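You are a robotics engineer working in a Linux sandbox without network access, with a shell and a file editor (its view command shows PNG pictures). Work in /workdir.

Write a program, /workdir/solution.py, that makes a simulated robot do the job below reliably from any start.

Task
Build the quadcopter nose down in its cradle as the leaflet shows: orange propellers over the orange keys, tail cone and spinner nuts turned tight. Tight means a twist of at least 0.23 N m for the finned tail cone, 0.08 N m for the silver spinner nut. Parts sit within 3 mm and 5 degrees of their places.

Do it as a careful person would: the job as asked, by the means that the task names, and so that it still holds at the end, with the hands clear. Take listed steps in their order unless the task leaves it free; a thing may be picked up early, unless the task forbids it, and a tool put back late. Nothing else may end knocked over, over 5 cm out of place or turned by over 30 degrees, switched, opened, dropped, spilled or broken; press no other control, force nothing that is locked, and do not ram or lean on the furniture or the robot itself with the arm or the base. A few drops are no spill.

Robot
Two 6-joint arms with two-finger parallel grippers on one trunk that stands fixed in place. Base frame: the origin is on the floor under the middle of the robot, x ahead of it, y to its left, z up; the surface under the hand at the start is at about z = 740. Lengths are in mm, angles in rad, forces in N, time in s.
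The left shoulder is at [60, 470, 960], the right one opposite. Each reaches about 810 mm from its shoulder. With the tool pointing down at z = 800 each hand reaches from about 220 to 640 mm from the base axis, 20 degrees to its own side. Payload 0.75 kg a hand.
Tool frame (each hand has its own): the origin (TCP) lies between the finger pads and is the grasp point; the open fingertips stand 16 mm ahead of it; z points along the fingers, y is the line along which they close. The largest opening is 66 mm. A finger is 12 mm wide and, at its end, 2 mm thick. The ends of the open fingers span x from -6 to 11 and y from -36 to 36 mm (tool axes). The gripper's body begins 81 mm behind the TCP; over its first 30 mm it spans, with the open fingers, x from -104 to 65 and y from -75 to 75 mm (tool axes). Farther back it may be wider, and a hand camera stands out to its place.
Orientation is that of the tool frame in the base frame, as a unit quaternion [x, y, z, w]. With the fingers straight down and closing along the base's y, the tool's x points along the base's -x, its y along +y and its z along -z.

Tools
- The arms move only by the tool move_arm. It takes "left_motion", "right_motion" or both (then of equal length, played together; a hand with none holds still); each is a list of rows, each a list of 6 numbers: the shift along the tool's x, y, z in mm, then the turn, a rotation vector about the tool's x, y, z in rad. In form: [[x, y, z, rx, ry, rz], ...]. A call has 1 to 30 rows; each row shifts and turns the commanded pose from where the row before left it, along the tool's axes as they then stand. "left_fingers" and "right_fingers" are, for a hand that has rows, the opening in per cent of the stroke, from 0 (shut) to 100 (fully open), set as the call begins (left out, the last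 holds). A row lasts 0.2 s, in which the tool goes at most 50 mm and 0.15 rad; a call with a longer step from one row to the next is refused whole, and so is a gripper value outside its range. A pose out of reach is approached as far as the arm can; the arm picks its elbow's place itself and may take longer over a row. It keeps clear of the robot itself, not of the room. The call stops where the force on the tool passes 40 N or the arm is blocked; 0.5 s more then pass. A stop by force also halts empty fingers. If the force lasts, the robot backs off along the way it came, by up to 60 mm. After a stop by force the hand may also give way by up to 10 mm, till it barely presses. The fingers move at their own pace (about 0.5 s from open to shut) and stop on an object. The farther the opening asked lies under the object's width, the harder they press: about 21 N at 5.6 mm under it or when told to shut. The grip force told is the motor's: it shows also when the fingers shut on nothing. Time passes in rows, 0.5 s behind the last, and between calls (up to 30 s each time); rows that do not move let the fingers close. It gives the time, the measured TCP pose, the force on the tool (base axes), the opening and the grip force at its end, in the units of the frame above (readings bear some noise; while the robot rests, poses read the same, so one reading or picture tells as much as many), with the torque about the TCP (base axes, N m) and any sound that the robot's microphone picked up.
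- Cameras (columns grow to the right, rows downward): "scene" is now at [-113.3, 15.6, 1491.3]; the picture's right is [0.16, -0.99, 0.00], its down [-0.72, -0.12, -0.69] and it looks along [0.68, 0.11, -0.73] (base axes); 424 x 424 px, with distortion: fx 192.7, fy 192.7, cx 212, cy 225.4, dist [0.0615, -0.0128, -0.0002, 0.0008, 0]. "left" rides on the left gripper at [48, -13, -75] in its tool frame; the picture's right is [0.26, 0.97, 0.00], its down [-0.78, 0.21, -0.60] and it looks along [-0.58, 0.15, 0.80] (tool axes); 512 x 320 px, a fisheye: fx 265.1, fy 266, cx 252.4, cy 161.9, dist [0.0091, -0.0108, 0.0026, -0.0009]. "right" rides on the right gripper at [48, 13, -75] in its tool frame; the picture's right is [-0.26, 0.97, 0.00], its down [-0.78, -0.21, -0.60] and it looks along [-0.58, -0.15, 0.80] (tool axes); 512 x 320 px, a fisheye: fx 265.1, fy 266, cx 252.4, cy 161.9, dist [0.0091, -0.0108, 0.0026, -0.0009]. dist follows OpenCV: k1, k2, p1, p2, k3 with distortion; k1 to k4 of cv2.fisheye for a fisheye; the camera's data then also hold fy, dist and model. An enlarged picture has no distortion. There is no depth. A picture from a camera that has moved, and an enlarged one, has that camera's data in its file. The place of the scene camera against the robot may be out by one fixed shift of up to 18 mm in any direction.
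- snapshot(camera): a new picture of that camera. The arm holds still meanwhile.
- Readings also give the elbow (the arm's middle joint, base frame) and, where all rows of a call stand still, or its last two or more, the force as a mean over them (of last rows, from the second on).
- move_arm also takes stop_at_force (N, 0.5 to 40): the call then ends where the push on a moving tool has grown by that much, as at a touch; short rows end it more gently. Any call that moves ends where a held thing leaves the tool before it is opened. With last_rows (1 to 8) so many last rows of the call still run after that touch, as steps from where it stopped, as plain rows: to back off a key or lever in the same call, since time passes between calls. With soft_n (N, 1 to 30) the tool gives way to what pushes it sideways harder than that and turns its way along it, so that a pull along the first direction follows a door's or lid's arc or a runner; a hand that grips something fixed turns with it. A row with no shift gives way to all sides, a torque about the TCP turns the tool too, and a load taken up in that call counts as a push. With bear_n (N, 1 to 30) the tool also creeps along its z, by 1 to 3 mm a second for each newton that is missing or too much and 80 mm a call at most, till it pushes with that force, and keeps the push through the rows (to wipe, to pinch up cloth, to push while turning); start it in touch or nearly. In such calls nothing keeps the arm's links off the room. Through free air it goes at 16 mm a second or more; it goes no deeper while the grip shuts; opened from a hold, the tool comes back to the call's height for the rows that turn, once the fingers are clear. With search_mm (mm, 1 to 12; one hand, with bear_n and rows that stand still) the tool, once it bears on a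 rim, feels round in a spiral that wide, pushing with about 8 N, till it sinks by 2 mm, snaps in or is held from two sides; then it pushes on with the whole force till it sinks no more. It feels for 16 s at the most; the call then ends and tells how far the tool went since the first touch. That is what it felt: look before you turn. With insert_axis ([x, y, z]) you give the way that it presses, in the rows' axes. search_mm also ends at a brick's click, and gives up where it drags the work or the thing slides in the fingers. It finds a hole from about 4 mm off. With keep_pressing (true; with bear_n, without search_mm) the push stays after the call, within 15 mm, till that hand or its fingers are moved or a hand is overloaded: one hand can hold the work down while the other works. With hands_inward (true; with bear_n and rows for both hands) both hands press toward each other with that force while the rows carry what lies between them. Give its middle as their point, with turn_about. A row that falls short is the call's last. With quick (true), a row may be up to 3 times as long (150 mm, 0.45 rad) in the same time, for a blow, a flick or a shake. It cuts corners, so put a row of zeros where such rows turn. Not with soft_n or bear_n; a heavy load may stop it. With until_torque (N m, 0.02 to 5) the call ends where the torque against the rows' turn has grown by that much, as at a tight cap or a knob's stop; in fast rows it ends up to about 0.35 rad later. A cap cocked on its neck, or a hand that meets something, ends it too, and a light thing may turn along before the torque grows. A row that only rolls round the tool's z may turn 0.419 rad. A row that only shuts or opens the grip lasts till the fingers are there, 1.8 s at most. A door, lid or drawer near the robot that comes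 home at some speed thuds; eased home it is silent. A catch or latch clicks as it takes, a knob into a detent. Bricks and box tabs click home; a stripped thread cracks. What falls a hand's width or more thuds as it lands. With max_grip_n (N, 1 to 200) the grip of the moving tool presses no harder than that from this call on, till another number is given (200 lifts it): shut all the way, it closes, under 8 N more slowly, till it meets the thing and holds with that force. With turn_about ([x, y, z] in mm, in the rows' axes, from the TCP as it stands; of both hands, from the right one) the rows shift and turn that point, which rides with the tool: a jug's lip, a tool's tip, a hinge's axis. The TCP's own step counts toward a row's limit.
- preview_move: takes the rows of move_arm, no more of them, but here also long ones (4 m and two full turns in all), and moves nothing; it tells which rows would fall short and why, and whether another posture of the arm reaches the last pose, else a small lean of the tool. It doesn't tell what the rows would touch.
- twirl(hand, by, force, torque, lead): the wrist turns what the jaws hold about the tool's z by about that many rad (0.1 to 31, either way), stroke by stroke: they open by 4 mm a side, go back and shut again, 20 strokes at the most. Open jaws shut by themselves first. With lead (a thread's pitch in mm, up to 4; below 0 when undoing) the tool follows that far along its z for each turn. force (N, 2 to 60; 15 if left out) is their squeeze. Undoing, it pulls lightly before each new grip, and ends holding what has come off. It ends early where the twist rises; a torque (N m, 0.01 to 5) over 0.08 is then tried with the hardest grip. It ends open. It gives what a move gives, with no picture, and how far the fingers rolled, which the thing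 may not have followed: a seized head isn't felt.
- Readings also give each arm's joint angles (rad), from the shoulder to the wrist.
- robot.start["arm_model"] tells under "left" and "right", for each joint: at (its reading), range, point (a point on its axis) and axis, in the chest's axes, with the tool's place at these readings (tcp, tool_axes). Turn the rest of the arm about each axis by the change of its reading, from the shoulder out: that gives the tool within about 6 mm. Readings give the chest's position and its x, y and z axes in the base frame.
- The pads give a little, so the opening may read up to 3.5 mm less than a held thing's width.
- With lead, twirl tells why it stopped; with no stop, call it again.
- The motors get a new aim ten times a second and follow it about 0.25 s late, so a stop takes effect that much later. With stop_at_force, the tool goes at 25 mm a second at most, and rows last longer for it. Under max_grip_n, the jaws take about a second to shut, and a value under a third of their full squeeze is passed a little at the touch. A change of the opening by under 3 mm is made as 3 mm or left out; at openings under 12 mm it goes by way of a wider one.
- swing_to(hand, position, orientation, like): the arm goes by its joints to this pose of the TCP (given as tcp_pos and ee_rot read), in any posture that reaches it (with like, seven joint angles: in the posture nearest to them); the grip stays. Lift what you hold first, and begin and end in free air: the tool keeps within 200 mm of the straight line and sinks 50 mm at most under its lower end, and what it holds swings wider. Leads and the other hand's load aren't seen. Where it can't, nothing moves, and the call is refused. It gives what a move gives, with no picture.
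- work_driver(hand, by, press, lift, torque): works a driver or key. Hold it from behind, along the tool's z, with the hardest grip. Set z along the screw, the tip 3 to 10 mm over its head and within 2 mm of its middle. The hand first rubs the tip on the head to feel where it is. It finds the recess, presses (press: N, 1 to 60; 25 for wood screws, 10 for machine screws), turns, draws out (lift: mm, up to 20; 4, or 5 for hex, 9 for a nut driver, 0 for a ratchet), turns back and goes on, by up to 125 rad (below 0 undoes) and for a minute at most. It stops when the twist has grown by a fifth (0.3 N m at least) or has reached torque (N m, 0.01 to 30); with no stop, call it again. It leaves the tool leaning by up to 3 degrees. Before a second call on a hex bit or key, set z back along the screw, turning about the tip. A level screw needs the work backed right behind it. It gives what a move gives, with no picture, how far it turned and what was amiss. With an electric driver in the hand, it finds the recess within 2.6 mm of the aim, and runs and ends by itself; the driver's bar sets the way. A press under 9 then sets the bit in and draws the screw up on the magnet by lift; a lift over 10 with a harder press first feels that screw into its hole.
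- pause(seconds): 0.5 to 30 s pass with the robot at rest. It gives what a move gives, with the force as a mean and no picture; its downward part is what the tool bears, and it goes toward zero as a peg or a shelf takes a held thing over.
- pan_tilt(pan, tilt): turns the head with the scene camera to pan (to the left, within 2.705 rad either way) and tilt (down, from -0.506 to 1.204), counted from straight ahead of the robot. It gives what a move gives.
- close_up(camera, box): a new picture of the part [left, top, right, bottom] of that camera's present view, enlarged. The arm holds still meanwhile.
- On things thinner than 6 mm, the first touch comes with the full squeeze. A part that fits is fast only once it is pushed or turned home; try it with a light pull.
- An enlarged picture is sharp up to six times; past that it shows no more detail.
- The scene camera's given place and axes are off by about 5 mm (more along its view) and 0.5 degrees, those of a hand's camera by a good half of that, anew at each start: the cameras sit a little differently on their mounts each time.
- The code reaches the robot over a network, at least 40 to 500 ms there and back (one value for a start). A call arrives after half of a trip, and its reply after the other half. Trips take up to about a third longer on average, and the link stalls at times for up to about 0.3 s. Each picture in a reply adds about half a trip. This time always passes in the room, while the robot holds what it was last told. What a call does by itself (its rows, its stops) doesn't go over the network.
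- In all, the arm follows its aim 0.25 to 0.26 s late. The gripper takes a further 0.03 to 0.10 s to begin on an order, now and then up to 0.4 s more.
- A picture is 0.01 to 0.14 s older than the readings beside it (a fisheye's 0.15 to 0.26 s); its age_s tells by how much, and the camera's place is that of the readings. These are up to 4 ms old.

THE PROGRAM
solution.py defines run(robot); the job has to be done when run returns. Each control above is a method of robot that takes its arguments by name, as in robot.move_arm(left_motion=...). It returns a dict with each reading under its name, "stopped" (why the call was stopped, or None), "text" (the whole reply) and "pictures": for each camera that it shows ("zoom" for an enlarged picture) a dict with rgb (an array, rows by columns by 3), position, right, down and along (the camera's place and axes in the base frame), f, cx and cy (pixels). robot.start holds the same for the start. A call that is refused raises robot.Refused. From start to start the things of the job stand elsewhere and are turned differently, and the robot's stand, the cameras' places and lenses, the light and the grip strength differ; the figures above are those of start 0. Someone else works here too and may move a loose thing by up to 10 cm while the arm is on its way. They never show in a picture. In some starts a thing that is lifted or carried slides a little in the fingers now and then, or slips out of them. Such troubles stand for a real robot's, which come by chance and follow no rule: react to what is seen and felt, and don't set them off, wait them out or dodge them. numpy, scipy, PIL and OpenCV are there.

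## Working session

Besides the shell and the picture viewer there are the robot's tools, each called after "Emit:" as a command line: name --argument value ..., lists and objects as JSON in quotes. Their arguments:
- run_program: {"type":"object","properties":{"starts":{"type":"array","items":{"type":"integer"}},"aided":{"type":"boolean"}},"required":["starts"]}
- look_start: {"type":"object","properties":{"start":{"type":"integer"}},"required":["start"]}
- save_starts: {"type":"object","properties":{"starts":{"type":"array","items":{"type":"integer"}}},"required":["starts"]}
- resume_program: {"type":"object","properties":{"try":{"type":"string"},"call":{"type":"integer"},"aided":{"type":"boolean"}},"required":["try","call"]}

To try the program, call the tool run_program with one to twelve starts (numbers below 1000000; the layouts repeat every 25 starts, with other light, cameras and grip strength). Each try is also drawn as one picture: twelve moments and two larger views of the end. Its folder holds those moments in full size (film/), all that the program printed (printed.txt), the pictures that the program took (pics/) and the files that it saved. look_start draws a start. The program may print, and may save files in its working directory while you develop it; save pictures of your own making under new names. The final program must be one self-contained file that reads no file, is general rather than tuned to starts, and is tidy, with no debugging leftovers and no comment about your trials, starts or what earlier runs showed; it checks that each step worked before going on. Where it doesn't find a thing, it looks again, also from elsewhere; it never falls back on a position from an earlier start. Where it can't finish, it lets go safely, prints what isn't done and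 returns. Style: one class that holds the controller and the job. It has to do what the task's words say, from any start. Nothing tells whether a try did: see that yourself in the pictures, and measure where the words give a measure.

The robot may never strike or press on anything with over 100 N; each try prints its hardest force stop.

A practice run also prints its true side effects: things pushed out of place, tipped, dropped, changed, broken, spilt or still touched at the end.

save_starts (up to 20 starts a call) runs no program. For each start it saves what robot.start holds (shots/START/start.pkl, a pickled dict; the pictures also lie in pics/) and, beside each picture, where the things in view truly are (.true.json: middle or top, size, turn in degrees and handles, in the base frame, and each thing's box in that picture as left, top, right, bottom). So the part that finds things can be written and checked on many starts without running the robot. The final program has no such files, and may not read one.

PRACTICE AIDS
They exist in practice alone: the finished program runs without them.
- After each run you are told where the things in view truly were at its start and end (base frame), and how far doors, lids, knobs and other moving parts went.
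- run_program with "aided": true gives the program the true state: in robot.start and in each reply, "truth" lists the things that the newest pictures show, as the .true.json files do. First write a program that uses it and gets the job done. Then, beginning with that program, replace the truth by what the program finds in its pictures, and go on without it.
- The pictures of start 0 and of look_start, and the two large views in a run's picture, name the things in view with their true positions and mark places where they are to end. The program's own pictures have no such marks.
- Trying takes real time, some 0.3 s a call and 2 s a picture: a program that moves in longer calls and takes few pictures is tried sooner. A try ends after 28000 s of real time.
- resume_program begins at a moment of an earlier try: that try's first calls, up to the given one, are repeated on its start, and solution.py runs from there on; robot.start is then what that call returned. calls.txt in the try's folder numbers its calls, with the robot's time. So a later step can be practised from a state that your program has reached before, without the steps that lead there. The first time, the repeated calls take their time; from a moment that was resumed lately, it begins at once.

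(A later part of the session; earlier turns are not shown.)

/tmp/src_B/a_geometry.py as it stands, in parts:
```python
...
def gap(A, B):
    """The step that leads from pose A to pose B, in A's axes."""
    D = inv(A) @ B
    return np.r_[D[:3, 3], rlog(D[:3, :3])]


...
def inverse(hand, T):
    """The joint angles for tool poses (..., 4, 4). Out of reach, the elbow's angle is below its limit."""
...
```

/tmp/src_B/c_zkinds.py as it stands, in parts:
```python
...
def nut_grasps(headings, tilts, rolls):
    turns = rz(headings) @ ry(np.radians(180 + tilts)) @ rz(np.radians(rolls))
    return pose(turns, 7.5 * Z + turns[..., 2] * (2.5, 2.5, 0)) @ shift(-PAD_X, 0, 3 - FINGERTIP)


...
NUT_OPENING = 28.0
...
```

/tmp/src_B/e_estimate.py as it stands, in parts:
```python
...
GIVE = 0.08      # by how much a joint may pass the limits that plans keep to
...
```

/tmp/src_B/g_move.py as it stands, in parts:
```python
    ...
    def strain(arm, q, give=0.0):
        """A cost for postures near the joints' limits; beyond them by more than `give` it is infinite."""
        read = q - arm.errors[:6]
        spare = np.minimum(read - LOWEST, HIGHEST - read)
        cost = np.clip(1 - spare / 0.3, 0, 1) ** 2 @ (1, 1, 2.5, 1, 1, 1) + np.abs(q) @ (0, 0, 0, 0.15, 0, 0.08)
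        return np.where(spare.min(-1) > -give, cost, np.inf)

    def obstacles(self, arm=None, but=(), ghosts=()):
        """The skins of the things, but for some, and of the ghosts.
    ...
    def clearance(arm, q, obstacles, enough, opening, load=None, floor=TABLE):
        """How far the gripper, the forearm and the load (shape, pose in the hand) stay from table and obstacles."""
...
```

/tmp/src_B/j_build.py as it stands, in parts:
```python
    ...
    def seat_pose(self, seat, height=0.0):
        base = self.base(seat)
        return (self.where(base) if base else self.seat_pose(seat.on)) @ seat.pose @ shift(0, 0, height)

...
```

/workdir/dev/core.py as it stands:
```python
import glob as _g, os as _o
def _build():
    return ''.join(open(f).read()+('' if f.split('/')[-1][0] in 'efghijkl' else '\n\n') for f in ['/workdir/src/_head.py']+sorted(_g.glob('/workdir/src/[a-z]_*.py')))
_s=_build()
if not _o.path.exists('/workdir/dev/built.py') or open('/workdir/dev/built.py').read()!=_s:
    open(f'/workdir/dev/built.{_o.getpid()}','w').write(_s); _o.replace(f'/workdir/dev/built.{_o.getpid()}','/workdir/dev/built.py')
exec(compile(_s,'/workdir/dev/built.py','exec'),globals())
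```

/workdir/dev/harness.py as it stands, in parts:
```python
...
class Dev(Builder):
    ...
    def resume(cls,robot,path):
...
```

```bash
cd /workdir; grep -v " fit \|oriented" runs/059_start218/log.txt | awk '/SEAT .* nut/{f=1} f' | cut -c1-190 | awk '/CHECKPOINT s1[3]/{exit} {print}' | tail -90
```

```text
[3284s cpu245 c2635]    mark -847 [-0.18 -3.38  4.86] 15.0 [0.03, 0.0, 0.08] [] twist 0.08 [2.0, -0.9, 2.6]
[3286s cpu245 c2636]    mark -847 [-1.19 -2.8   5.9 ] 14.6 [-0.04, 0.01, 0.08] [] twist 0.09 [-4.6, 2.5, 1.3]
[3287s cpu245 c2637]    mark -847 [-0.94 -1.09  5.37] 14.3 [0.01, 0.01, 0.01] [] twist 0.04 [-5.7, 2.4, 0.7]
[3288s cpu245 c2638]    mark -847 [-2.11 -2.12  6.66] 14.1 [0.04, 0.07, 0.08] [] twist 0.11 [-6.7, 2.6, 1.2]
[3295s cpu246 c2643]    mark -872 [ 2.68 -0.42 13.32] 0.0 [0.03, -0.01, 0.05] [] twist 0.04 [1.6, -0.7, 4.1]
[3296s cpu246 c2644]    mark -872 [ 2.14 -0.92 14.07] 0.0 [0.02, 0.01, 0.08] [] twist 0.11 [-5.4, 2.1, 2.1]
[3298s cpu246 c2645]    mark -872 [ 0.9  -0.38 14.77] 0.0 [0.02, 0.0, 0.02] [] twist 0.06 [-5.3, 2.5, 2.8]
[3299s cpu246 c2646]    mark -872 [ 0.   -0.54 15.16] 0.0 [0.03, 0.05, 0.05] [] twist 0.09 [-5.2, 2.0, 3.9]
[3299s cpu246 c2646] SETBACK RuntimeError('the left hand is kept from the nut') stroke:2616 < feel_nut:2628 < tightness:2634 < twist_nut:2656 < screw_nut:2673 < install:2760 < install:81 < a
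[3299s cpu246 c2646] CHECKPOINT t11 540 MB
[3300s cpu246 c2647]    draw_out 2.5812031260099686 [20. -0. 30.]
[3308s cpu246 c2654] SEAT 12 nut [646.45  42.   945.58]
[3322s cpu247 c2663] gauge True nut [ 0.28 -0.09  0.71] rot [-1.06  0.2  -0.17]
[3322s cpu248 c2663] arc left (-63, 9, 0) [305.  282.5 305. ] 3032.271858171844 0.12891869739798384
[3338s cpu249 c2675]    stroke -872 [ 1.56 -1.76  3.72] 13.9 [0.07, 0.01, 0.02] [] twist 0.07 [-6.6, 3.0, 0.4]
[3346s cpu249 c2680]    stroke -890 [ 0.28 -3.04  2.64] 14.1 [0.1, -0.04, 0.03] [] twist 0.07 [-6.7, 1.8, 1.1]
[3351s cpu249 c2683]    stroke -908 [ 0.65 -2.71  4.06] 14.1 [0.06, 0.03, 0.03] [] twist 0.07 [-7.4, 3.4, 0.5]
[3357s cpu249 c2687]    stroke -926 [-0.15 -3.78  1.35] 14.3 [0.07, -0.06, 0.1] [] twist 0.13 [-6.9, 2.2, -0.6]
[3363s cpu249 c2692]    mark -950 [ 1.76 -0.31  2.11] 28.1 [0.03, -0.04, 0.07] [] twist 0.07 [0.3, -0.9, 2.0]
[3365s cpu249 c2693]    mark -950 [ 2.32 -0.    4.66] 28.1 [0.01, -0.02, 0.05] [] twist 0.09 [-5.9, 1.6, 0.6]
[3366s cpu249 c2694]    mark -950 [ 2.5  -0.55  3.96] 28.1 [0.03, 0.02, 0.04] [] twist 0.09 [-7.1, 2.7, 0.8]
[3367s cpu249 c2695]    mark -950 [ 2.86 -1.04  4.7 ] 28.1 [0.04, 0.01, 0.06] [] twist 0.09 [-3.4, 1.1, 0.8]
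[3374s cpu249 c2700]    mark -950 [ 1.58 -0.77  2.15] 28.1 [0.02, 0.1, 0.0] [] twist -0.01 [1.8, -1.5, 0.9]
[3375s cpu249 c2701]    mark -950 [ 1.84 -0.87  6.22] 28.1 [0.04, -0.03, 0.03] [] twist 0.07 [-6.2, 2.4, -0.6]
[3377s cpu249 c2702]    mark -950 [2.7  0.29 6.42] 28.1 [0.02, 0.0, 0.03] [] twist 0.08 [-5.5, 2.8, 0.1]
[3378s cpu249 c2703]    mark -950 [ 1.13 -1.38  6.21] 28.1 [0.02, -0.03, 0.03] [] twist 0.08 [-6.7, 1.3, 1.1]
[3384s cpu249 c2708]    mark -950 [ 0.01 -0.47  3.25] 15.0 [-0.01, -0.05, 0.11] [] twist 0.13 [-4.9, 2.6, 0.0]
[3385s cpu249 c2709]    mark -950 [-0.67 -2.29  4.1 ] 14.8 [0.07, 0.0, 0.07] [] twist 0.10 [-7.0, 2.5, -0.1]
[3386s cpu249 c2710]    mark -950 [-0.36 -2.75  4.89] 14.5 [0.04, 0.0, 0.07] [] twist 0.10 [-6.1, 2.4, 0.4]
[3387s cpu249 c2711]    mark -950 [-0.44 -2.58  4.71] 14.1 [0.05, -0.02, 0.07] [] twist 0.10 [-6.1, 2.2, 1.0]
[3392s cpu249 c2714]    mark -968 [-0.86 -3.62  5.36] 15.0 [0.06, 0.01, 0.04] [] twist 0.04 [-0.5, -0.6, 0.7]
[3394s cpu249 c2715]    mark -968 [-0.35 -1.53  4.62] 14.8 [0.05, -0.01, 0.07] [] twist 0.10 [-6.2, 2.7, 0.8]
[3395s cpu249 c2716]    mark -968 [-0.45 -1.86  4.8 ] 14.3 [-0.01, 0.05, 0.0] [] twist 0.04 [-6.9, 2.7, 0.1]
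[3396s cpu249 c2717]    mark -968 [-0.43 -2.28  5.51] 14.1 [0.03, -0.01, 0.06] [] twist 0.11 [-7.8, 2.7, -0.1]
[3401s cpu249 c2720]    mark -985 [-1.21 -1.44  1.9 ] 15.0 [0.02, -0.05, 0.11] [] twist 0.14 [-6.0, 1.2, -1.5]
[3402s cpu249 c2721]    mark -985 [-1.12 -0.94  2.65] 14.6 [0.03, -0.01, 0.05] [] twist 0.09 [-7.4, 2.5, -0.6]
[3404s cpu249 c2722]    mark -985 [-1.05 -1.66  2.52] 14.3 [0.09, -0.02, 0.03] [] twist 0.06 [-5.5, 2.0, -0.5]
[3405s cpu250 c2723]    mark -985 [-1.3  -2.6   2.67] 14.3 [0.13, 0.02, 0.1] [] twist 0.14 [-7.0, 1.7, 1.0]
[3405s cpu250 c2723] feel [ 0.07  0.01 -0.02  0.03] idle [0.03 0.08 0.09 0.08]
[3411s cpu250 c2728]    stroke -1003 [-0.82 -1.8   4.11] 14.3 [0.07, -0.03, 0.09] [] twist 0.14 [-7.0, 1.5, 0.4]
[3417s cpu250 c2731]    stroke -1022 [-0.99 -3.35  4.95] 14.1 [0.1, -0.01, 0.06] [] twist 0.07 [-2.9, 0.7, 0.5]
[3421s cpu250 c2733]    stroke -1040 [-1.59 -2.58  3.56] 14.3 [0.07, -0.05, 0.15] [] twist 0.19 [-7.2, 1.5, -1.0]
[3428s cpu250 c2739]    stroke -1058 [-0.78 -2.5   2.17] 14.3 [0.05, 0.0, 0.13] [] twist 0.17 [-7.2, 1.7, -0.3]
[3433s cpu250 c2741]    mark -1076 [1.53 0.56 6.02] 28.1 [0.0, 0.0, 0.09] [] twist 0.09 [-0.4, 0.7, 0.8]
[3434s cpu250 c2742]    mark -1076 [1.25 1.46 5.6 ] 28.1 [0.03, 0.0, 0.07] [] twist 0.12 [-6.3, 3.1, 0.8]
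[3435s cpu250 c2743]    mark -1076 [2.26 0.83 5.54] 28.1 [0.04, 0.02, 0.06] [] twist 0.11 [-5.6, 2.3, 0.3]
[3436s cpu250 c2744]    mark -1076 [2.78 1.38 5.14] 28.1 [0.05, 0.03, 0.06] [] twist 0.13 [-7.1, 2.3, 0.8]
[3440s cpu250 c2746]    mark -1076 [2.41 1.92 4.05] 28.1 [0.01, 0.03, -0.01] [] twist -0.02 [1.7, -0.3, 1.1]
[3442s cpu250 c2747]    mark -1076 [1.53 1.1  7.08] 28.1 [0.03, -0.01, 0.06] [] twist 0.10 [-5.0, 1.7, 0.9]
[3443s cpu250 c2748]    mark -1076 [1.83 0.44 5.45] 28.1 [0.02, -0.02, 0.02] [] twist 0.07 [-6.5, 2.8, 1.0]
[3444s cpu250 c2749]    mark -1076 [1.05 0.3  5.77] 28.1 [-0.04, -0.05, 0.01] [] twist 0.07 [-6.8, 3.0, 0.0]
[3449s cpu251 c2753]    mark -1076 [-2.08 -2.51  0.45] 15.0 [-0.01, 0.09, 0.02] [] twist 0.02 [2.2, -2.4, 2.3]
[3450s cpu251 c2754]    mark -1076 [-2.08 -1.83  1.46] 14.8 [0.1, -0.05, 0.04] [] twist 0.07 [-6.9, 2.1, 0.1]
[3452s cpu251 c2755]    mark -1076 [-1.7  -2.51  1.4 ] 14.5 [0.09, 0.01, 0.01] [] twist 0.04 [-8.2, 3.2, 0.0]
[3453s cpu251 c2756]    mark -1076 [-1.06 -2.93  0.83] 14.3 [0.11, 0.02, 0.08] [] twist 0.12 [-8.7, 3.0, 0.6]
[3457s cpu251 c2758]    mark -1093 [-1.64 -1.19  0.71] 15.0 [0.08, 0.0, 0.15] [] twist 0.15 [0.6, -0.7, 0.0]
[3458s cpu251 c2759]    mark -1093 [-2.14 -2.07  1.83] 14.8 [0.05, -0.03, 0.11] [] twist 0.13 [-6.2, 1.4, -1.2]
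[3460s cpu251 c2760]    mark -1093 [-1.82 -2.51  1.54] 14.5 [0.09, -0.01, 0.03] [] twist 0.06 [-7.6, 2.7, -1.2]
[3461s cpu251 c2761]    mark -1093 [-2.06 -2.37  1.67] 14.3 [0.06, 0.0, 0.13] [] twist 0.17 [-6.9, 1.4, -0.6]
[3465s cpu251 c2763]    mark -1112 [-0.65 -1.97  3.03] 15.0 [-0.04, 0.0, 0.1] [] twist 0.11 [-1.3, -0.1, 0.9]
[3466s cpu251 c2764]    mark -1112 [-0.36 -1.31  2.95] 14.8 [0.03, -0.04, 0.12] [] twist 0.15 [-5.9, 2.4, 0.4]
[3467s cpu251 c2765]    mark -1112 [-0.02 -0.24  2.54] 14.3 [0.06, -0.01, 0.02] [] twist 0.07 [-7.6, 1.9, 0.2]
[3469s cpu251 c2766]    mark -1112 [-0.75 -1.29  3.73] 14.3 [0.09, -0.01, 0.1] [] twist 0.15 [-7.9, 2.1, 0.4]
[3469s cpu251 c2766] feel [ 0.06  0.01 -0.03  0.05] idle [0.03 0.11 0.09 0.1 ]
[3475s cpu251 c2771]    stroke -1130 [-1.13 -1.76  4.68] 14.1 [0.07, 0.03, 0.1] [] twist 0.12 [-3.3, -0.2, -1.4]
[3480s cpu251 c2773]    stroke -1153 [-1.63 -1.17  2.68] 14.3 [0.13, -0.01, 0.11] [] twist 0.17 [-8.4, 2.1, 1.2]
[3485s cpu251 c2775]    stroke -1172 [-1.41 -0.94  3.4 ] 14.3 [0.07, -0.03, 0.14] [] twist 0.18 [-6.3, 2.1, -0.3]
[3490s cpu251 c2779]    stroke -1190 [-2.44 -1.29  1.5 ] 14.1 [0.09, -0.03, 0.21] [] twist 0.26 [-7.3, 1.5, -0.5]
[3494s cpu251 c2781]    mark -1209 [0.42 0.44 5.31] 28.1 [-0.02, 0.06, 0.0] [] twist -0.00 [0.4, 0.0, 1.5]
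[3496s cpu251 c2782]    mark -1209 [0.53 1.18 5.71] 28.1 [-0.02, 0.04, 0.04] [] twist 0.09 [-6.0, 1.8, 1.2]
[3497s cpu251 c2783]    mark -1209 [0.13 0.82 5.15] 28.1 [0.03, 0.01, 0.04] [] twist 0.09 [-6.0, 1.1, 0.0]
[3498s cpu251 c2784]    mark -1209 [0.86 0.88 5.37] 28.1 [0.02, 0.0, 0.07] [] twist 0.13 [-6.5, 1.8, 0.6]
[3503s cpu251 c2787]    mark -1209 [1.3  1.14 6.55] 28.1 [0.01, -0.03, 0.05] [] twist 0.05 [-0.5, -0.5, 0.9]
[3504s cpu251 c2788]    mark -1209 [0.78 1.19 7.5 ] 28.1 [0.01, 0.02, 0.1] [] twist 0.14 [-5.2, 1.3, 0.1]
[3506s cpu251 c2789]    mark -1209 [1.11 0.46 5.01] 28.1 [0.02, 0.01, 0.06] [] twist 0.11 [-6.5, 2.2, 0.0]
[3507s cpu251 c2790]    mark -1209 [0.94 1.2  5.83] 28.1 [-0.02, 0.02, 0.03] [] twist 0.10 [-6.7, 2.5, 0.3]
[3512s cpu252 c2794]    mark -1209 [-1.33 -1.96  0.92] 15.0 [0.07, -0.02, 0.11] [] twist 0.11 [0.4, -0.2, 0.0]
[3513s cpu252 c2795]    mark -1209 [-1.27 -1.22  1.23] 14.6 [0.06, 0.02, 0.02] [] twist 0.05 [-6.8, 2.8, -0.3]
[3514s cpu252 c2796]    mark -1209 [-1.18 -0.62  1.55] 14.3 [0.06, 0.03, 0.02] [] twist 0.06 [-6.9, 2.3, -0.8]
[3516s cpu252 c2797]    mark -1209 [-1.59 -1.79  1.69] 14.3 [0.07, 0.02, 0.18] [] twist 0.22 [-5.8, 1.6, -0.3]
[3520s cpu252 c2799]    mark -1227 [-0.94 -1.62  3.04] 15.0 [0.04, -0.05, 0.12] [] twist 0.12 [-0.7, -0.1, -0.4]
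[3521s cpu252 c2800]    mark -1227 [-0.7  -1.71  2.96] 14.8 [0.03, 0.02, 0.07] [] twist 0.10 [-5.4, 1.3, 0.2]
[3522s cpu252 c2801]    mark -1227 [-0.42 -0.02  2.49] 14.3 [0.0, -0.01, 0.05] [] twist 0.11 [-7.3, 1.6, -0.3]
[3523s cpu252 c2802]    mark -1227 [-1.03 -0.83  3.19] 14.1 [0.11, 0.01, 0.05] [] twist 0.10 [-7.1, 2.0, 0.6]
[3528s cpu252 c2804]    mark -1246 [-1.29 -1.37  2.68] 15.0 [0.02, -0.01, 0.14] [] twist 0.16 [-3.2, -0.5, 1.3]
[3529s cpu252 c2805]    mark -1246 [-1.27 -1.95  2.73] 14.8 [0.04, -0.04, 0.1] [] twist 0.12 [-4.3, 1.1, 0.1]
[3530s cpu252 c2806]    mark -1246 [-0.89 -0.07  2.18] 14.3 [0.05, 0.04, -0.02] [] twist 0.03 [-7.8, 3.1, 0.0]
[3531s cpu252 c2807]    mark -1246 [-1.11 -1.06  2.29] 14.1 [0.06, 0.04, 0.06] [] twist 0.11 [-7.0, 2.8, -0.5]
[3531s cpu252 c2807] feel [ 0.1  -0.03 -0.03  0.03] idle [0.03 0.11 0.1  0.11]
[3542s cpu253 c2815] gauge True nut [-0.49 -0.55 -0.  ] rot [-0.61 -0.53 -0.24]
```

```bash
cd /workdir; for s in 218 246; do echo == $s; grep -v " fit \|oriented" runs/059_start$s/log.txt | awk '/SEAT .* nut/{f=1} f' | grep "gauge\|feel\|arc \|SETBACK\|SEAT" | cut -c1-150; done; ls runs/059_start218; ls runs/059_start218/film | head -30
```

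```text
== 218
[1959s cpu204 c1795] SEAT 12 nut [643.75  43.01 947.41]
[2068s cpu215 c1871] gauge True nut [-0.3   0.38  6.17] rot [-1.21 -1.03 -8.92]
[2068s cpu216 c1871] arc left (-63, 9, 4) [300.  282.5 300. ] -256.5337311021425 0.09164529495205016
[2922s cpu234 c2388] feel [0.01 0.03 0.   0.01] idle [0.05 0.05 0.12 0.13]
[2961s cpu235 c2413] SETBACK RuntimeError('the left hand is kept from the nut') stroke:2616 < feel_nut:2627 < tightness:2634 < twist_nut:2656 < screw_
[2966s cpu235 c2418] SEAT 12 nut [645.23  41.65 946.82]
[2980s cpu237 c2427] gauge True nut [-0.4   0.59  0.44] rot [-1.33  0.12 -0.19]
[2980s cpu238 c2427] arc left (-63, 9, 4) [305. 285. 305.] 2307.357254425108 0.11719494989787117
[3060s cpu239 c2482] feel [ 0.07  0.   -0.06  0.02] idle [-0.01  0.07  0.11  0.06]
[3127s cpu240 c2528] feel [ 0.06  0.08 -0.03  0.03] idle [0.04 0.03 0.07 0.1 ]
[3150s cpu242 c2545] gauge True nut [-0.46  0.14  1.08] rot [-0.38  0.37 -0.04]
[3150s cpu243 c2545] arc left (-63, 9, 4) [305.  282.5 305. ] 2690.2847350292996 0.13598168790763543
[3227s cpu244 c2596] feel [ 0.09  0.02 -0.03  0.06] idle [0.06 0.08 0.13 0.11]
[3299s cpu246 c2646] SETBACK RuntimeError('the left hand is kept from the nut') stroke:2616 < feel_nut:2628 < tightness:2634 < twist_nut:2656 < screw_
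[3308s cpu246 c2654] SEAT 12 nut [646.45  42.   945.58]
[3322s cpu247 c2663] gauge True nut [ 0.28 -0.09  0.71] rot [-1.06  0.2  -0.17]
[3322s cpu248 c2663] arc left (-63, 9, 0) [305.  282.5 305. ] 3032.271858171844 0.12891869739798384
[3405s cpu250 c2723] feel [ 0.07  0.01 -0.02  0.03] idle [0.03 0.08 0.09 0.08]
[3469s cpu251 c2766] feel [ 0.06  0.01 -0.03  0.05] idle [0.03 0.11 0.09 0.1 ]
[3531s cpu252 c2807] feel [ 0.1  -0.03 -0.03  0.03] idle [0.03 0.11 0.1  0.11]
[3542s cpu253 c2815] gauge True nut [-0.49 -0.55 -0.  ] rot [-0.61 -0.53 -0.24]
[3542s cpu253 c2815] SEAT 9 nut [551.33 -64.08 942.01]
[3613s cpu259 c2873] gauge True nut [-0.04  0.22  4.61] rot [ -0.01   0.63 -41.3 ]
[3613s cpu260 c2873] arc right (-48, 0, 0) [255. 130. 175.] 39.38926635872561 1.518399695942071
[3889s cpu263 c2992] feel [0.06 0.09 0.18 0.12] idle [0.06 0.05 0.08 0.09]
[3902s cpu264 c3001] gauge True nut [-0.31  0.29  0.49] rot [-0.12  0.12  0.27]
[3902s cpu264 c3001] SEAT 6 nut [430.17  37.18 947.58]
[3958s cpu269 c3050] gauge True nut [0.15 0.31 5.03] rot [  0.25  -0.69 -18.47]
[3958s cpu269 c3050] arc left (-20, 0, 0) [495.  342.5 417.5] 21.48091592415355 2.2138360823731618
[4211s cpu272 c3146] feel [0.19 0.2  0.07 0.02] idle [0.01 0.03 0.08 0.03]
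[4222s cpu272 c3154] gauge True nut [-0.09  0.1   0.52] rot [ 0.1  -0.26 -0.09]
[4222s cpu272 c3154] SEAT 3 nut [538.78 152.16 947.07]
[4299s cpu278 c3214] gauge True nut [-0.1  -0.04  4.2 ] rot [  0.18   0.32 -41.54]
[4299s cpu278 c3214] arc left (-20, 0, 0) [322.5 185.  255. ] 89.34673340577778 2.013003750808813
[4548s cpu281 c3308] feel [0.09 0.13 0.11 0.06] idle [0.04 0.08 0.06 0.09]
[4601s cpu281 c3342] feel [-0.    0.21  0.19  0.05] idle [0.04 0.05 0.05 0.06]
[4614s cpu282 c3350] gauge True nut [0.2  0.02 0.69] rot [-0.07  0.49 -0.15]
== 246
[1805s cpu194 c1511] SEAT 12 nut [648.59  50.48 947.43]
[1832s cpu200 c1527] SETBACK RuntimeError('the right arm was stopped: stopped in row 5 (right hand): the held thing left the tool; the commanded pose 
[1848s cpu203 c1553] SEAT 12 nut [648.59  50.45 947.44]
[1936s cpu211 c1649] gauge True nut [-0.28  1.14  6.13] rot [ -0.44   0.18 -14.53]
[1936s cpu211 c1649] arc left (-60, 6, 4) [345.  327.5 342.5] -238.78500724452906 0.08405687350591931
[2047s cpu214 c1720] SETBACK RuntimeError('the left arm does not reach') swing:2452 < wind_back:2591 < stroke:2605 < twist_nut:2652 < screw_nut:2673 <
[2054s cpu214 c1726] SEAT 12 nut [648.63  50.9  948.36]
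[2068s cpu216 c1738] gauge True nut [-3.03  0.56  5.43] rot [ 0.58 -2.28  0.62]
[2068s cpu217 c1738] arc left (-66, 9, 4) [345.  330.  342.5] 78.24888763763747 0.05400949804282023
[2498s cpu225 c2031] SETBACK RuntimeError('the left arm was stopped: stopped in row 7 (left hand): the held thing left the tool; the commanded pose is
[2508s cpu225 c2040] SEAT 12 nut [645.16  54.96 951.39]
[2517s cpu226 c2046] gauge True nut [ 0.31 -0.48  2.64] rot [ 0.91 -0.51 -0.02]
[2517s cpu227 c2046] arc left (-66, 9, 4) [345.  327.5 345. ] 1113.7078807546832 0.06177286437927092
[2574s cpu228 c2084] SETBACK RuntimeError('the left arm was stopped: stopped in row 6 (left hand): the held thing left the tool; the commanded pose is
[2583s cpu229 c2092] SEAT 12 nut [649.34  55.91 948.9 ]
[2592s cpu230 c2098] gauge True nut [-0.35  0.06  2.34] rot [-0.34 -1.03 -0.04]
[2592s cpu230 c2098] arc left (-63, 9, 4) [345.  327.5 342.5] 1245.9153019021453 0.06373157575112043
[2665s cpu232 c2150] SETBACK RuntimeError('the left arm was stopped: stopped in row 9 (left hand): the held thing left the tool; the commanded pose is
[2672s cpu233 c2156] SEAT 12 nut [650.73  52.4  951.07]
[2692s cpu235 c2168] gauge True nut [-3.49  3.53  2.34] rot [ 0.03 -0.75  3.32]
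[2692s cpu236 c2168] arc left (-60, 6, 4) [345.  327.5 342.5] 1398.0356430991435 0.0772930058633372
[2760s cpu238 c2210] SETBACK RuntimeError('the fingers missed the nut') stroke:2619 < twist_nut:2652 < screw_nut:2673 < install:2760 < install:81 < ad
[2770s cpu238 c2218] SEAT 12 nut [648.68  51.47 952.7 ]
[2786s cpu240 c2230] gauge True nut [ 0.28 -2.    0.91] rot [-0.01 -0.18  0.28]
[2786s cpu241 c2230] arc left (-60, 6, 4) [345.  327.5 342.5] 1570.9217111882754 0.07714971024752049
[2928s cpu244 c2322] SETBACK RuntimeError('the left arm was stopped: stopped in row 9 (left hand): the held thing left the tool; the commanded pose is
[2937s cpu244 c2330] SEAT 12 nut [645.32  55.63 951.18]
[2953s cpu246 c2343] gauge True nut [-0.06 -0.45  0.47] rot [0.8  0.02 0.44]
[2953s cpu247 c2343] arc left (-63, 9, 4) [342.5 327.5 342.5] 1962.305849852601 0.03527749435952742
[3091s cpu249 c2442] feel [-0.1   0.02 -0.02 -0.09] idle [0.05 0.06 0.1  0.13]
[3160s cpu251 c2496] feel [-0.02  0.01  0.03  0.02] idle [-0.03  0.02  0.12  0.1 ]
[3224s cpu252 c2543] feel [ 0.02  0.01 -0.01  0.08] idle [-0.02  0.02  0.12  0.06]
[3294s cpu253 c2599] feel [-0.05  0.06  0.02  0.08] idle [ 0.04 -0.01  0.08  0.11]
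[3305s cpu254 c2607] gauge True nut [ 0.12 -0.08  0.8 ] rot [-0.56  0.42 -0.24]
[3305s cpu255 c2607] arc left (63, -6, 4) [160. 145. 160.] 2525.794106558553 0.048581386940610996
[3375s cpu257 c2656] feel [ 0.   -0.01  0.    0.11] idle [0.13 0.11 0.14 0.12]
[3413s cpu257 c2686] feel [-0.03 -0.06  0.01  0.08] idle [0.12 0.14 0.12 0.11]
[3468s cpu258 c2726] feel [ 0.08 -0.01 -0.01  0.08] idle [0.05 0.08 0.14 0.08]
[3524s cpu260 c2766] feel [ 0.06 -0.05  0.02  0.06] idle [0.06 0.12 0.11 0.12]
[3551s cpu262 c2786] gauge True nut [ 0.21  1.02 -0.31] rot [-0.56  0.07 -1.77]
[3551s cpu262 c2786] arc left (63, -9, 4) [162.5 147.5 162.5] 2893.3277583228783 0.06946558930719772
[3630s cpu264 c2842] feel [-0.03 -0.07  0.03  0.08] idle [0.05 0.09 0.07 0.07]
[3696s cpu265 c2892] feel [ 0.02 -0.03 -0.06 -0.01] idle [0.07 0.07 0.12 0.11]
[3760s cpu266 c2939] feel [ 0.08 -0.07 -0.07  0.01] idle [0.03 0.12 0.12 0.1 ]
[3824s cpu267 c2986] feel [ 0.02 -0.02 -0.02 -0.01] idle [0.03 0.05 0.11 0.12]
[3849s cpu269 c3002] gauge True nut [-1.63  5.44 -1.35] rot [-0.48  0.65 -0.73]
[3849s cpu269 c3002] SEAT 9 nut [547.29 -45.85 957.85]
[3957s cpu279 c3104] gauge True nut [-0.23  0.44  4.8 ] rot [  0.14   1.01 -23.81]
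[3957s cpu279 c3104] arc right (-54, 0, 0) [295. 175. 215.] 26.829692058220186 1.391777546976182
[4209s cpu282 c3197] feel [-0.01  0.23  0.19  0.04] idle [0.06 0.05 0.1  0.07]
[4220s cpu283 c3205] gauge True nut [ 0.58 -0.27 -0.43] rot [-0.33  0.18  0.06]
[4220s cpu283 c3205] SEAT 6 nut [435.54  41.92 948.13]
[4266s cpu288 c3239] SETBACK RuntimeError('the right arm does not reach') slide:1860 < land:2308 < enter:2332 < fit:2385 < install:2759 < install:81 <
[4270s cpu288 c3242] SEAT 3 nut [543.3  157.74 949.91]
[4364s cpu298 c3314] gauge True nut [-0.68  0.42  4.58] rot [ -0.45  -0.6  -37.56]
[4364s cpu298 c3314] arc left (-30, 0, 0) [415. 270. 345.] 39.72892660026355 1.9357172459675156
[4602s cpu301 c3402] feel [0.15 0.06 0.21 0.24] idle [0.05 0.04 0.04 0.06]
[4624s cpu303 c3416] gauge True nut [ 0.15  0.8  -0.76] rot [-0.3  -0.66 -0.65]
[4624s cpu303 c3416] SEAT 6 nut [436.61  54.46 946.64]
[4717s cpu312 c3488] gauge True nut [-0.1  -0.72  5.61] rot [  0.2   -0.35 -35.97]
[4717s cpu313 c3488] arc left (-10, 0, 0) [347.5 190.  267.5] -3.844093416840816 2.435612582427757
[4964s cpu316 c3582] feel [0.15 0.04 0.14 0.19] idle [0.06 0.03 0.04 0.02]
[4980s cpu318 c3593] gauge True nut [ 0.52 -0.01 -0.62] rot [-0.25  0.26  0.19]
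calls.txt
ck_s1.pkl
ck_s10.pkl
ck_s11.pkl
ck_s12.pkl
ck_s13.pkl
ck_s14.pkl
ck_s15.pkl
ck_s16.pkl
ck_s2.pkl
ck_s3.pkl
ck_s4.pkl
ck_s5.pkl
ck_s6.pkl
ck_s7.pkl
ck_s8.pkl
ck_s9.pkl
ck_t1.pkl
ck_t10.pkl
ck_t11.pkl
ck_t2.pkl
ck_t3.pkl
ck_t4.pkl
ck_t5.pkl
ck_t6.pkl
ck_t7.pkl
ck_t8.pkl
ck_t9.pkl
film
film.png
fits
log.pkl
log.txt
moves.pkl
pics
printed.txt
solution.py
00_0s.png
01_113s.png
02_257s.png
03_396s.png
04_749s.png
05_1145s.png
06_1567s.png
07_2141s.png
08_2922s.png
09_3411s.png
10_3985s.png
11_4619s.png
```

```bash
cd /workdir; cat > /tmp/an_arc.py <<'E'
import sys; sys.path.insert(0,'/workdir/dev')
from harness import *
class R:
    Refused=Exception; start=None
for run,ck in (('059_start218','s13'),('059_start246','s13')):
    b=Dev.resume(R(),f'/workdir/runs/{run}/ck_{ck}.pkl'); seat=b.seats[12]; b.setbacks=0
    for a in b.arms: pass
    T=b.seat_pose(seat,1); print(run,T[:3,3],'heading',np.degrees(gap(np.eye(4),T)[5]))
    ob=b.obstacles(but=[e.part for e in b.seats if e.on is seat.on])
    H=np.radians(np.arange(0,360,2.5))
    for side,arm in enumerate(b.arms):
      for tilt in (-72,-69,-66,-63,-60,-57,-54,-51,-48,48,51,54,57,60,63,66,69,72):
        tools=T@nut_grasps(H,tilt,0); q=inverse(arm.hand,tools); el=q[:,2]-arm.errors[2]
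        ok=np.isfinite(b.strain(arm,q,GIVE))
        if not ok.any(): continue
        sp=np.full(len(H),-9.); sp[ok]=b.clearance(arm,q[ok],ob,8,NUT_OPENING)
        sp2=np.full(len(H),-9.); sp2[ok]=b.clearance(arm,q[ok],ob,8,19)
        i=np.flatnonzero(ok&(sp2>0))
        if len(i): print(arm.hand,tilt,' '.join(f'{np.degrees(H[k]):.0f}:{el[k]:.2f}/{sp[k]:.0f}/{sp2[k]:.0f}' for k in i))
E
cd dev; OPENBLAS_NUM_THREADS=1 python3 /tmp/an_arc.py | cut -c1-330; cd ..;  grep " mark " runs/059_start218/log.txt | tail -14 | cut -c1-120;  grep " mark " runs/059_start246/log.txt | sed -n '150,200p' | cut -c1-130
```

```text
059_start218 [639.77  42.4  950.7 ] heading -0.41516409103375185
left -72 278:0.34/8/7 280:0.54/8/7 282:0.66/8/7 285:0.75/8/7 288:0.83/8/7 290:0.89/8/7 292:0.95/8/7 295:1.00/8/7 298:1.04/8/7 300:1.08/8/7 302:1.11/8/7 305:1.14/8/7 308:1.17/7/7 310:1.19/4/7 312:1.21/1/4 315:1.22/-3/1
left -69 280:0.47/8/7 282:0.61/8/7 285:0.71/8/7 288:0.79/8/7 290:0.85/8/7 292:0.91/8/7 295:0.96/8/7 298:1.01/8/7 300:1.04/8/7 302:1.08/8/7 305:1.11/8/7 308:1.13/7/7 310:1.16/4/7 312:1.17/1/5 315:1.19/-3/2
left -66 280:0.36/8/7 282:0.54/8/7 285:0.65/8/7 288:0.74/8/7 290:0.81/8/7 292:0.87/8/7 295:0.92/8/7 298:0.96/8/7 300:1.00/8/7 302:1.04/8/7 305:1.07/8/7 308:1.09/7/7 310:1.11/4/7 312:1.13/1/5 315:1.15/-3/2
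left -63 282:0.44/8/7 285:0.58/8/7 288:0.67/8/7 290:0.75/8/7 292:0.81/8/7 295:0.86/8/7 298:0.91/8/7 300:0.95/8/7 302:0.99/8/7 305:1.02/8/7 308:1.04/7/7 310:1.07/4/7 312:1.09/1/5 315:1.10/-2/2
left -60 285:0.47/8/7 288:0.59/8/7 290:0.67/8/7 292:0.74/8/7 295:0.80/8/7 298:0.85/8/7 300:0.89/8/7 302:0.93/8/7 305:0.96/8/7 308:0.99/7/7 310:1.01/4/7 312:1.03/1/5 315:1.05/-2/2
left -57 288:0.47/8/7 290:0.58/8/7 292:0.66/8/7 295:0.73/8/7 298:0.78/8/7 300:0.82/8/7 302:0.86/8/7 305:0.90/8/7 308:0.92/7/7 310:0.95/4/7 312:0.97/1/5 315:0.98/-2/2
left -54 290:0.45/8/7 292:0.55/8/7 295:0.63/8/7 298:0.69/8/7 300:0.74/8/7 302:0.78/8/7 305:0.82/8/7 308:0.85/7/7 310:0.87/4/7 312:0.89/1/5 315:0.91/-2/2
left -51 292:0.38/8/7 295:0.50/8/7 298:0.58/8/7 300:0.64/8/7 302:0.68/8/7 305:0.72/8/7 308:0.76/7/7 310:0.78/4/7 312:0.81/1/6 315:0.82/-2/2 340:0.76/0/0
left -48 298:0.39/8/7 300:0.49/8/7 302:0.55/8/7 305:0.60/8/7 308:0.64/8/7 310:0.67/4/7 312:0.70/1/6 315:0.72/-2/2 335:0.70/1/1 338:0.68/2/2 340:0.65/2/2
left 48 115:0.41/8/7 118:0.51/8/7 120:0.58/8/7 123:0.63/8/7 125:0.68/8/7 128:0.71/6/6 130:0.74/3/3 132:0.76/1/2 158:0.74/2/0
left 51 110:0.35/8/7 112:0.49/8/7 115:0.58/8/7 118:0.64/8/7 120:0.70/8/7 123:0.74/8/7 125:0.78/7/7 128:0.81/2/2
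left 54 108:0.40/8/7 110:0.53/8/7 112:0.62/8/7 115:0.69/8/7 118:0.74/8/7 120:0.79/8/7 123:0.83/8/7 125:0.86/5/5 128:0.89/1/1
left 57 105:0.40/8/7 108:0.54/8/7 110:0.64/8/7 112:0.71/8/7 115:0.77/8/7 118:0.82/8/7 120:0.86/8/7 123:0.90/8/7 125:0.93/5/5
left 60 102:0.37/8/7 105:0.53/8/7 108:0.64/8/7 110:0.72/8/7 112:0.78/8/7 115:0.84/8/7 118:0.89/8/7 120:0.93/8/7 123:0.96/8/7 125:0.99/3/3
left 63 102:0.50/8/7 105:0.62/8/7 108:0.71/8/7 110:0.78/8/7 112:0.84/8/7 115:0.90/8/7 118:0.94/8/7 120:0.98/8/7 123:1.02/8/7 125:1.05/3/3
left 66 100:0.43/8/7 102:0.58/8/7 105:0.68/8/7 108:0.77/8/7 110:0.83/8/7 112:0.89/8/7 115:0.94/8/7 118:0.99/8/7 120:1.03/8/7 123:1.06/7/7 125:1.09/3/3
left 69 100:0.52/8/7 102:0.64/8/7 105:0.74/8/7 108:0.81/8/7 110:0.88/8/7 112:0.93/8/7 115:0.98/8/7 118:1.03/8/7 120:1.07/8/7 123:1.10/7/7 125:1.13/3/3
left 72 98:0.40/8/7 100:0.58/8/7 102:0.69/8/7 105:0.78/8/7 108:0.85/8/7 110:0.91/8/7 112:0.97/8/7 115:1.02/8/7 118:1.06/8/7 120:1.10/8/7 123:1.13/5/5 125:1.16/2/2
right -72 68:0.41/4/4
right -66 63:0.38/0/0
right -63 60:0.27/1/1
right 69 248:0.34/3/3
right 72 248:0.47/3/3 250:0.25/8/7
059_start246 [646.73  52.47 949.73] heading -46.50309417158428
left -72 325:0.43/8/7 328:0.59/8/7 330:0.69/8/7 333:0.78/8/7 335:0.85/8/7 338:0.91/7/7 340:0.97/4/4 342:1.01/1/1
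left -69 325:0.30/8/7 328:0.53/8/7 330:0.65/8/7 333:0.74/8/7 335:0.81/8/7 338:0.88/6/6 340:0.93/3/3 342:0.98/1/1
left -66 328:0.44/8/7 330:0.58/8/7 333:0.68/8/7 335:0.76/8/7 338:0.83/6/6 340:0.89/3/3 342:0.94/0/0
left -63 328:0.25/8/7 330:0.50/8/7 333:0.62/8/7 335:0.70/8/7 338:0.78/6/6 340:0.84/3/3 342:0.89/0/0
left -60 330:0.36/8/7 333:0.53/8/7 335:0.63/8/7 338:0.71/6/6 340:0.77/3/3 342:0.83/0/0
left -57 333:0.39/8/7 335:0.53/8/7 338:0.62/6/6 340:0.70/3/3 342:0.76/1/1
left -54 335:0.37/8/7 338:0.51/6/6 340:0.60/4/4 342:0.67/1/1
left -51 0:0.83/1/1 2:0.85/2/2 5:0.86/2/2 7:0.86/2/2 338:0.28/7/7 340:0.46/5/5 342:0.55/2/2 345:0.62/0/0 358:0.81/1/1
left -48 0:0.73/6/6 2:0.75/7/7 5:0.76/5/5 7:0.77/1/1 342:0.35/4/4 345:0.47/3/3 348:0.54/4/4 350:0.60/4/4 352:0.64/4/4 355:0.68/5/5 358:0.71/6/6
left 48 160:0.36/6/6 162:0.48/4/4 165:0.56/1/1
left 51 158:0.44/7/7 160:0.54/5/5 162:0.62/2/2 165:0.68/0/0
left 54 152:0.25/8/7 155:0.47/8/7 158:0.58/6/6 160:0.66/4/4 162:0.72/1/1
left 57 152:0.48/8/7 155:0.59/8/7 158:0.67/6/6 160:0.74/3/3 162:0.80/1/1
left 60 150:0.45/8/7 152:0.58/8/7 155:0.67/8/7 158:0.75/6/6 160:0.81/3/3 162:0.86/0/0
left 63 148:0.39/8/7 150:0.55/8/7 152:0.66/8/7 155:0.74/8/7 158:0.81/6/6 160:0.87/3/3 162:0.92/0/0
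left 66 148:0.49/8/7 150:0.62/8/7 152:0.72/8/7 155:0.79/8/7 158:0.86/6/6 160:0.91/3/3 162:0.96/0/0
left 69 145:0.38/8/7 148:0.56/8/7 150:0.67/8/7 152:0.76/8/7 155:0.83/8/7 158:0.90/6/6 160:0.95/3/3 162:1.00/1/1
left 72 145:0.47/8/7 148:0.61/8/7 150:0.72/8/7 152:0.80/8/7 155:0.87/8/7 158:0.93/7/7 160:0.98/4/4 162:1.03/1/1
right -72 92:0.64/1/1 105:0.42/1/1
right -69 92:0.55/1/1
[4566s cpu281 c3318]    mark -201 [-2.39  1.65 -3.26] 27.9 [0.01, -0.03, 0.02] [] twist 0.03 [-4.1, 2.4, 0.0]
[4567s cpu281 c3319]    mark -201 [-2.74  1.36 -2.3 ] 27.9 [0.02, -0.01, 0.03] [] twist 0.04 [-6.7, 1.7, -1.1]
[4576s cpu281 c3326]    mark -201 [-2.7   1.99 -2.79] 14.3 [0.03, 0.03, -0.01] [] twist -0.01 [-2.8, 1.4, 0.5]
[4577s cpu281 c3327]    mark -201 [-0.34  3.62 -2.74] 14.1 [0.01, -0.08, 0.23] [] twist 0.25 [-4.0, 2.0, -0.9]
[4578s cpu281 c3328]    mark -201 [ 1.08  5.51 -3.15] 14.6 [0.04, -0.17, 0.2] [] twist 0.23 [-4.3, 1.8, -1.1]
[4580s cpu281 c3329]    mark -201 [-0.13  6.39 -2.41] 13.6 [0.04, -0.03, 0.08] [] twist 0.11 [-3.4, 3.1, -0.4]
[4586s cpu281 c3332]    mark -252 [-2.19  2.49 -2.31] 14.3 [0.03, -0.02, 0.03] [] twist 0.04 [-4.1, 2.0, -0.4]
[4587s cpu281 c3333]    mark -252 [-0.42  3.74 -2.17] 14.1 [0.06, -0.08, 0.27] [] twist 0.29 [-3.5, 1.6, -0.3]
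[4588s cpu281 c3334]    mark -252 [ 0.29  5.64 -2.3 ] 14.6 [0.02, -0.12, 0.23] [] twist 0.26 [-3.8, 2.8, -0.6]
[4590s cpu281 c3335]    mark -252 [ 0.05  6.08 -1.7 ] 13.6 [0.04, -0.08, 0.09] [] twist 0.13 [-5.2, 3.8, 0.5]
[4597s cpu281 c3339]    mark -303 [-1.7   1.89 -2.34] 14.5 [0.01, -0.03, 0.05] [] twist 0.06 [-5.9, 2.0, -0.7]
[4598s cpu281 c3340]    mark -303 [-0.02  3.42 -1.76] 14.1 [0.05, -0.13, 0.23] [] twist 0.25 [-4.1, 1.8, -0.8]
[4600s cpu281 c3341]    mark -303 [ 0.47  4.8  -1.75] 14.6 [0.03, -0.12, 0.19] [] twist 0.22 [-4.2, 1.9, -0.8]
[4601s cpu281 c3342]    mark -303 [-0.63  5.78 -1.44] 13.6 [0.09, 0.04, 0.07] [] twist 0.09 [-3.7, 2.5, 0.3]
[3506s cpu259 c2752]    mark -666 [-1.48  0.56 -0.37] 14.3 [0.05, -0.05, -0.03] [] twist 0.03 [-7.1, 3.2, 0.5]
[3508s cpu259 c2753]    mark -666 [-1.56 -1.76  0.36] 14.0 [0.11, 0.01, 0.04] [] twist 0.10 [-8.2, 3.5, -0.2]
[3509s cpu259 c2754]    mark -666 [-2.2  -3.71  1.03] 14.0 [0.03, 0.15, 0.14] [] twist 0.18 [-6.0, 1.5, 0.0]
[3513s cpu260 c2758]    mark -680 [-0.75 -2.1   0.04] 14.6 [0.17, -0.06, 0.06] [] twist 0.10 [-6.9, 2.7, 0.0]
[3514s cpu260 c2759]    mark -680 [-1.21 -0.   -0.  ] 14.3 [0.05, -0.01, 0.01] [] twist 0.08 [-8.3, 3.8, -1.3]
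[3515s cpu260 c2760]    mark -680 [-1.86 -1.93  0.76] 14.0 [0.01, -0.02, 0.1] [] twist 0.16 [-8.1, 2.3, 0.2]
[3516s cpu260 c2761]    mark -680 [-2.45 -1.89  1.27] 14.0 [0.05, 0.1, 0.12] [] twist 0.16 [-5.7, 2.2, 0.4]
[3520s cpu260 c2763]    mark -694 [-1.09 -1.58  2.13] 14.6 [0.09, -0.05, 0.07] [] twist 0.13 [-8.7, 3.0, 0.6]
[3521s cpu260 c2764]    mark -694 [-0.85 -1.36  1.68] 14.3 [0.07, -0.06, 0.03] [] twist 0.09 [-8.6, 2.8, 0.3]
[3523s cpu260 c2765]    mark -694 [-1.19 -1.25  2.05] 14.0 [0.01, 0.04, 0.08] [] twist 0.14 [-7.6, 3.0, 0.8]
[3524s cpu260 c2766]    mark -694 [-2.3  -2.69  2.8 ] 14.0 [0.04, 0.16, 0.12] [] twist 0.18 [-8.1, 2.4, 1.1]
[3590s cpu263 c2810]    mark -790 [0.56 2.7  1.28] 28.1 [0.03, 0.02, 0.03] [] twist 0.02 [1.2, -0.6, 0.7]
[3591s cpu263 c2811]    mark -790 [-0.59  0.47  3.23] 28.1 [0.01, -0.03, 0.01] [] twist 0.07 [-6.6, 2.7, -0.7]
[3592s cpu263 c2812]    mark -790 [0.08 0.15 1.88] 28.1 [0.02, 0.01, 0.0] [] twist 0.08 [-7.9, 2.5, -0.2]
[3594s cpu263 c2813]    mark -790 [0.65 1.19 4.67] 28.1 [0.03, 0.04, 0.0] [] twist 0.00 [-0.3, -0.4, 1.6]
[3598s cpu263 c2815]    mark -790 [-0.31  1.65 -0.96] 28.1 [0.01, 0.02, 0.06] [] twist 0.08 [-2.1, 0.8, 1.5]
[3599s cpu263 c2816]    mark -790 [0.57 0.69 2.34] 28.1 [0.01, 0.02, 0.04] [] twist 0.11 [-7.1, 2.7, 0.1]
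[3600s cpu263 c2817]    mark -790 [ 0.02 -0.22  4.47] 28.1 [0.04, 0.0, 0.02] [] twist 0.07 [-5.5, 2.5, -0.4]
[3601s cpu263 c2818]    mark -790 [-0.3   0.31  2.89] 28.1 [0.01, 0.0, 0.06] [] twist 0.14 [-8.1, 2.8, 0.4]
[3608s cpu264 c2825]    mark -790 [ 0.03 -1.15  1.08] 14.9 [0.01, -0.06, 0.09] [] twist 0.10 [-1.3, -0.7, 1.3]
[3609s cpu264 c2826]    mark -790 [-1.02 -0.95  2.18] 14.6 [0.02, 0.09, -0.04] [] twist -0.05 [2.7, -2.1, -0.1]
[3610s cpu264 c2827]    mark -790 [-1.45  1.    2.69] 14.0 [0.01, 0.09, -0.01] [] twist 0.06 [-7.5, 2.7, 0.6]
[3612s cpu264 c2828]    mark -790 [-2.74 -0.23  3.63] 14.0 [0.03, 0.16, 0.06] [] twist 0.12 [-7.0, 2.8, 0.3]
[3617s cpu264 c2831]    mark -804 [0.62 1.16 1.62] 14.9 [-0.05, 0.04, 0.08] [] twist 0.04 [4.5, -2.2, 4.0]
[3618s cpu264 c2832]    mark -804 [-0.71 -0.02  2.59] 14.6 [0.02, 0.04, 0.05] [] twist 0.11 [-7.1, 1.9, 0.3]
[3619s cpu264 c2833]    mark -804 [-0.96 -0.41  2.98] 14.3 [0.06, 0.09, 0.02] [] twist 0.08 [-7.1, 3.2, 0.1]
[3620s cpu264 c2834]    mark -804 [-1.65 -0.58  3.73] 14.0 [0.0, 0.11, 0.06] [] twist 0.13 [-7.2, 1.6, 1.0]
[3626s cpu264 c2839]    mark -819 [2.42 0.68 5.01] 14.3 [0.01, -0.07, -0.05] [] twist -0.09 [4.4, -2.4, 7.7]
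[3628s cpu264 c2840]    mark -819 [1.98 0.96 5.65] 13.5 [0.03, -0.03, -0.01] [] twist 0.02 [-2.5, 0.8, 1.2]
[3629s cpu264 c2841]    mark -819 [1.45 1.6  6.15] 13.5 [0.0, -0.02, 0.11] [] twist 0.17 [-5.2, 1.0, 2.6]
[3630s cpu264 c2842]    mark -819 [0.67 1.49 6.46] 13.0 [0.03, 0.02, 0.13] [] twist 0.20 [-6.3, 2.0, 2.3]
[3660s cpu264 c2864]    mark -889 [ 1.05  2.81 -1.47] 28.1 [0.02, 0.01, 0.07] [] twist 0.09 [-1.4, 0.4, 1.2]
[3661s cpu264 c2865]    mark -889 [1.07 1.82 4.62] 28.1 [-0.01, 0.0, 0.02] [] twist 0.01 [0.7, -0.6, 1.8]
[3662s cpu264 c2866]    mark -889 [-0.01  1.47  2.5 ] 28.1 [0.04, 0.02, 0.03] [] twist 0.09 [-5.5, 0.6, -0.6]
[3663s cpu264 c2867]    mark -889 [-0.82  0.74  0.91] 28.1 [0.0, 0.03, 0.02] [] twist 0.09 [-6.9, 3.0, 1.4]
[3668s cpu265 c2870]    mark -889 [-0.17 -0.12  1.27] 28.1 [0.0, 0.0, 0.05] [] twist 0.05 [0.3, 0.1, 0.6]
[3669s cpu265 c2871]    mark -889 [0.75 0.32 0.75] 28.1 [0.0, 0.01, 0.05] [] twist 0.12 [-7.4, 2.1, 0.2]
[3670s cpu265 c2872]    mark -889 [-0.37  0.61  1.51] 28.1 [0.01, 0.02, 0.07] [] twist 0.15 [-7.9, 2.3, 0.3]
[3671s cpu265 c2873]    mark -889 [-0.06  0.24  1.72] 28.1 [0.0, 0.02, 0.05] [] twist 0.13 [-8.1, 2.5, 2.0]
[3676s cpu265 c2877]    mark -889 [ 0.33  2.16 -0.61] 14.6 [0.0, -0.05, 0.12] [] twist 0.08 [3.5, -1.3, 1.9]
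[3677s cpu265 c2878]    mark -889 [ 0.31  0.94 -0.38] 14.3 [0.05, 0.04, 0.0] [] twist 0.07 [-7.5, 3.3, 0.6]
[3678s cpu265 c2879]    mark -889 [-0.41  0.41  0.73] 14.3 [0.02, 0.05, -0.02] [] twist 0.03 [-5.2, 2.9, 0.6]
[3679s cpu265 c2880]    mark -889 [-1.45 -2.23  1.28] 14.0 [0.04, 0.16, -0.02] [] twist 0.04 [-8.1, 3.0, 0.9]
[3684s cpu265 c2883]    mark -903 [0.68 1.73 1.62] 14.6 [-0.02, 0.05, 0.03] [] twist 0.04 [-1.3, 0.5, 3.1]
[3686s cpu265 c2884]    mark -903 [0.4  0.78 1.91] 14.3 [0.03, -0.02, -0.05] [] twist 0.03 [-8.2, 4.1, 1.2]
[3687s cpu265 c2885]    mark -903 [-0.29 -0.1   2.17] 14.0 [0.06, 0.05, 0.03] [] twist 0.09 [-6.7, 3.3, 1.5]
[3688s cpu265 c2886]    mark -903 [-1.63 -1.48  3.03] 13.8 [-0.04, 0.13, 0.07] [] twist 0.12 [-6.4, 1.5, 2.0]
[3693s cpu265 c2889]    mark -918 [ 0.73  1.2  -0.67] 14.9 [-0.02, -0.02, 0.13] [] twist 0.12 [1.0, -1.2, 1.6]
[3694s cpu265 c2890]    mark -918 [ 0.24  1.55 -0.21] 14.3 [0.05, 0.04, -0.03] [] twist 0.01 [-3.8, 1.0, 0.3]
[3695s cpu265 c2891]    mark -918 [-0.89  1.35  0.49] 14.0 [0.02, 0.14, 0.01] [] twist 0.07 [-5.3, 1.9, 0.6]
[3696s cpu265 c2892]    mark -918 [-1.61 -0.25  1.41] 14.0 [0.0, 0.17, 0.08] [] twist 0.15 [-7.2, 2.3, 2.3]
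```

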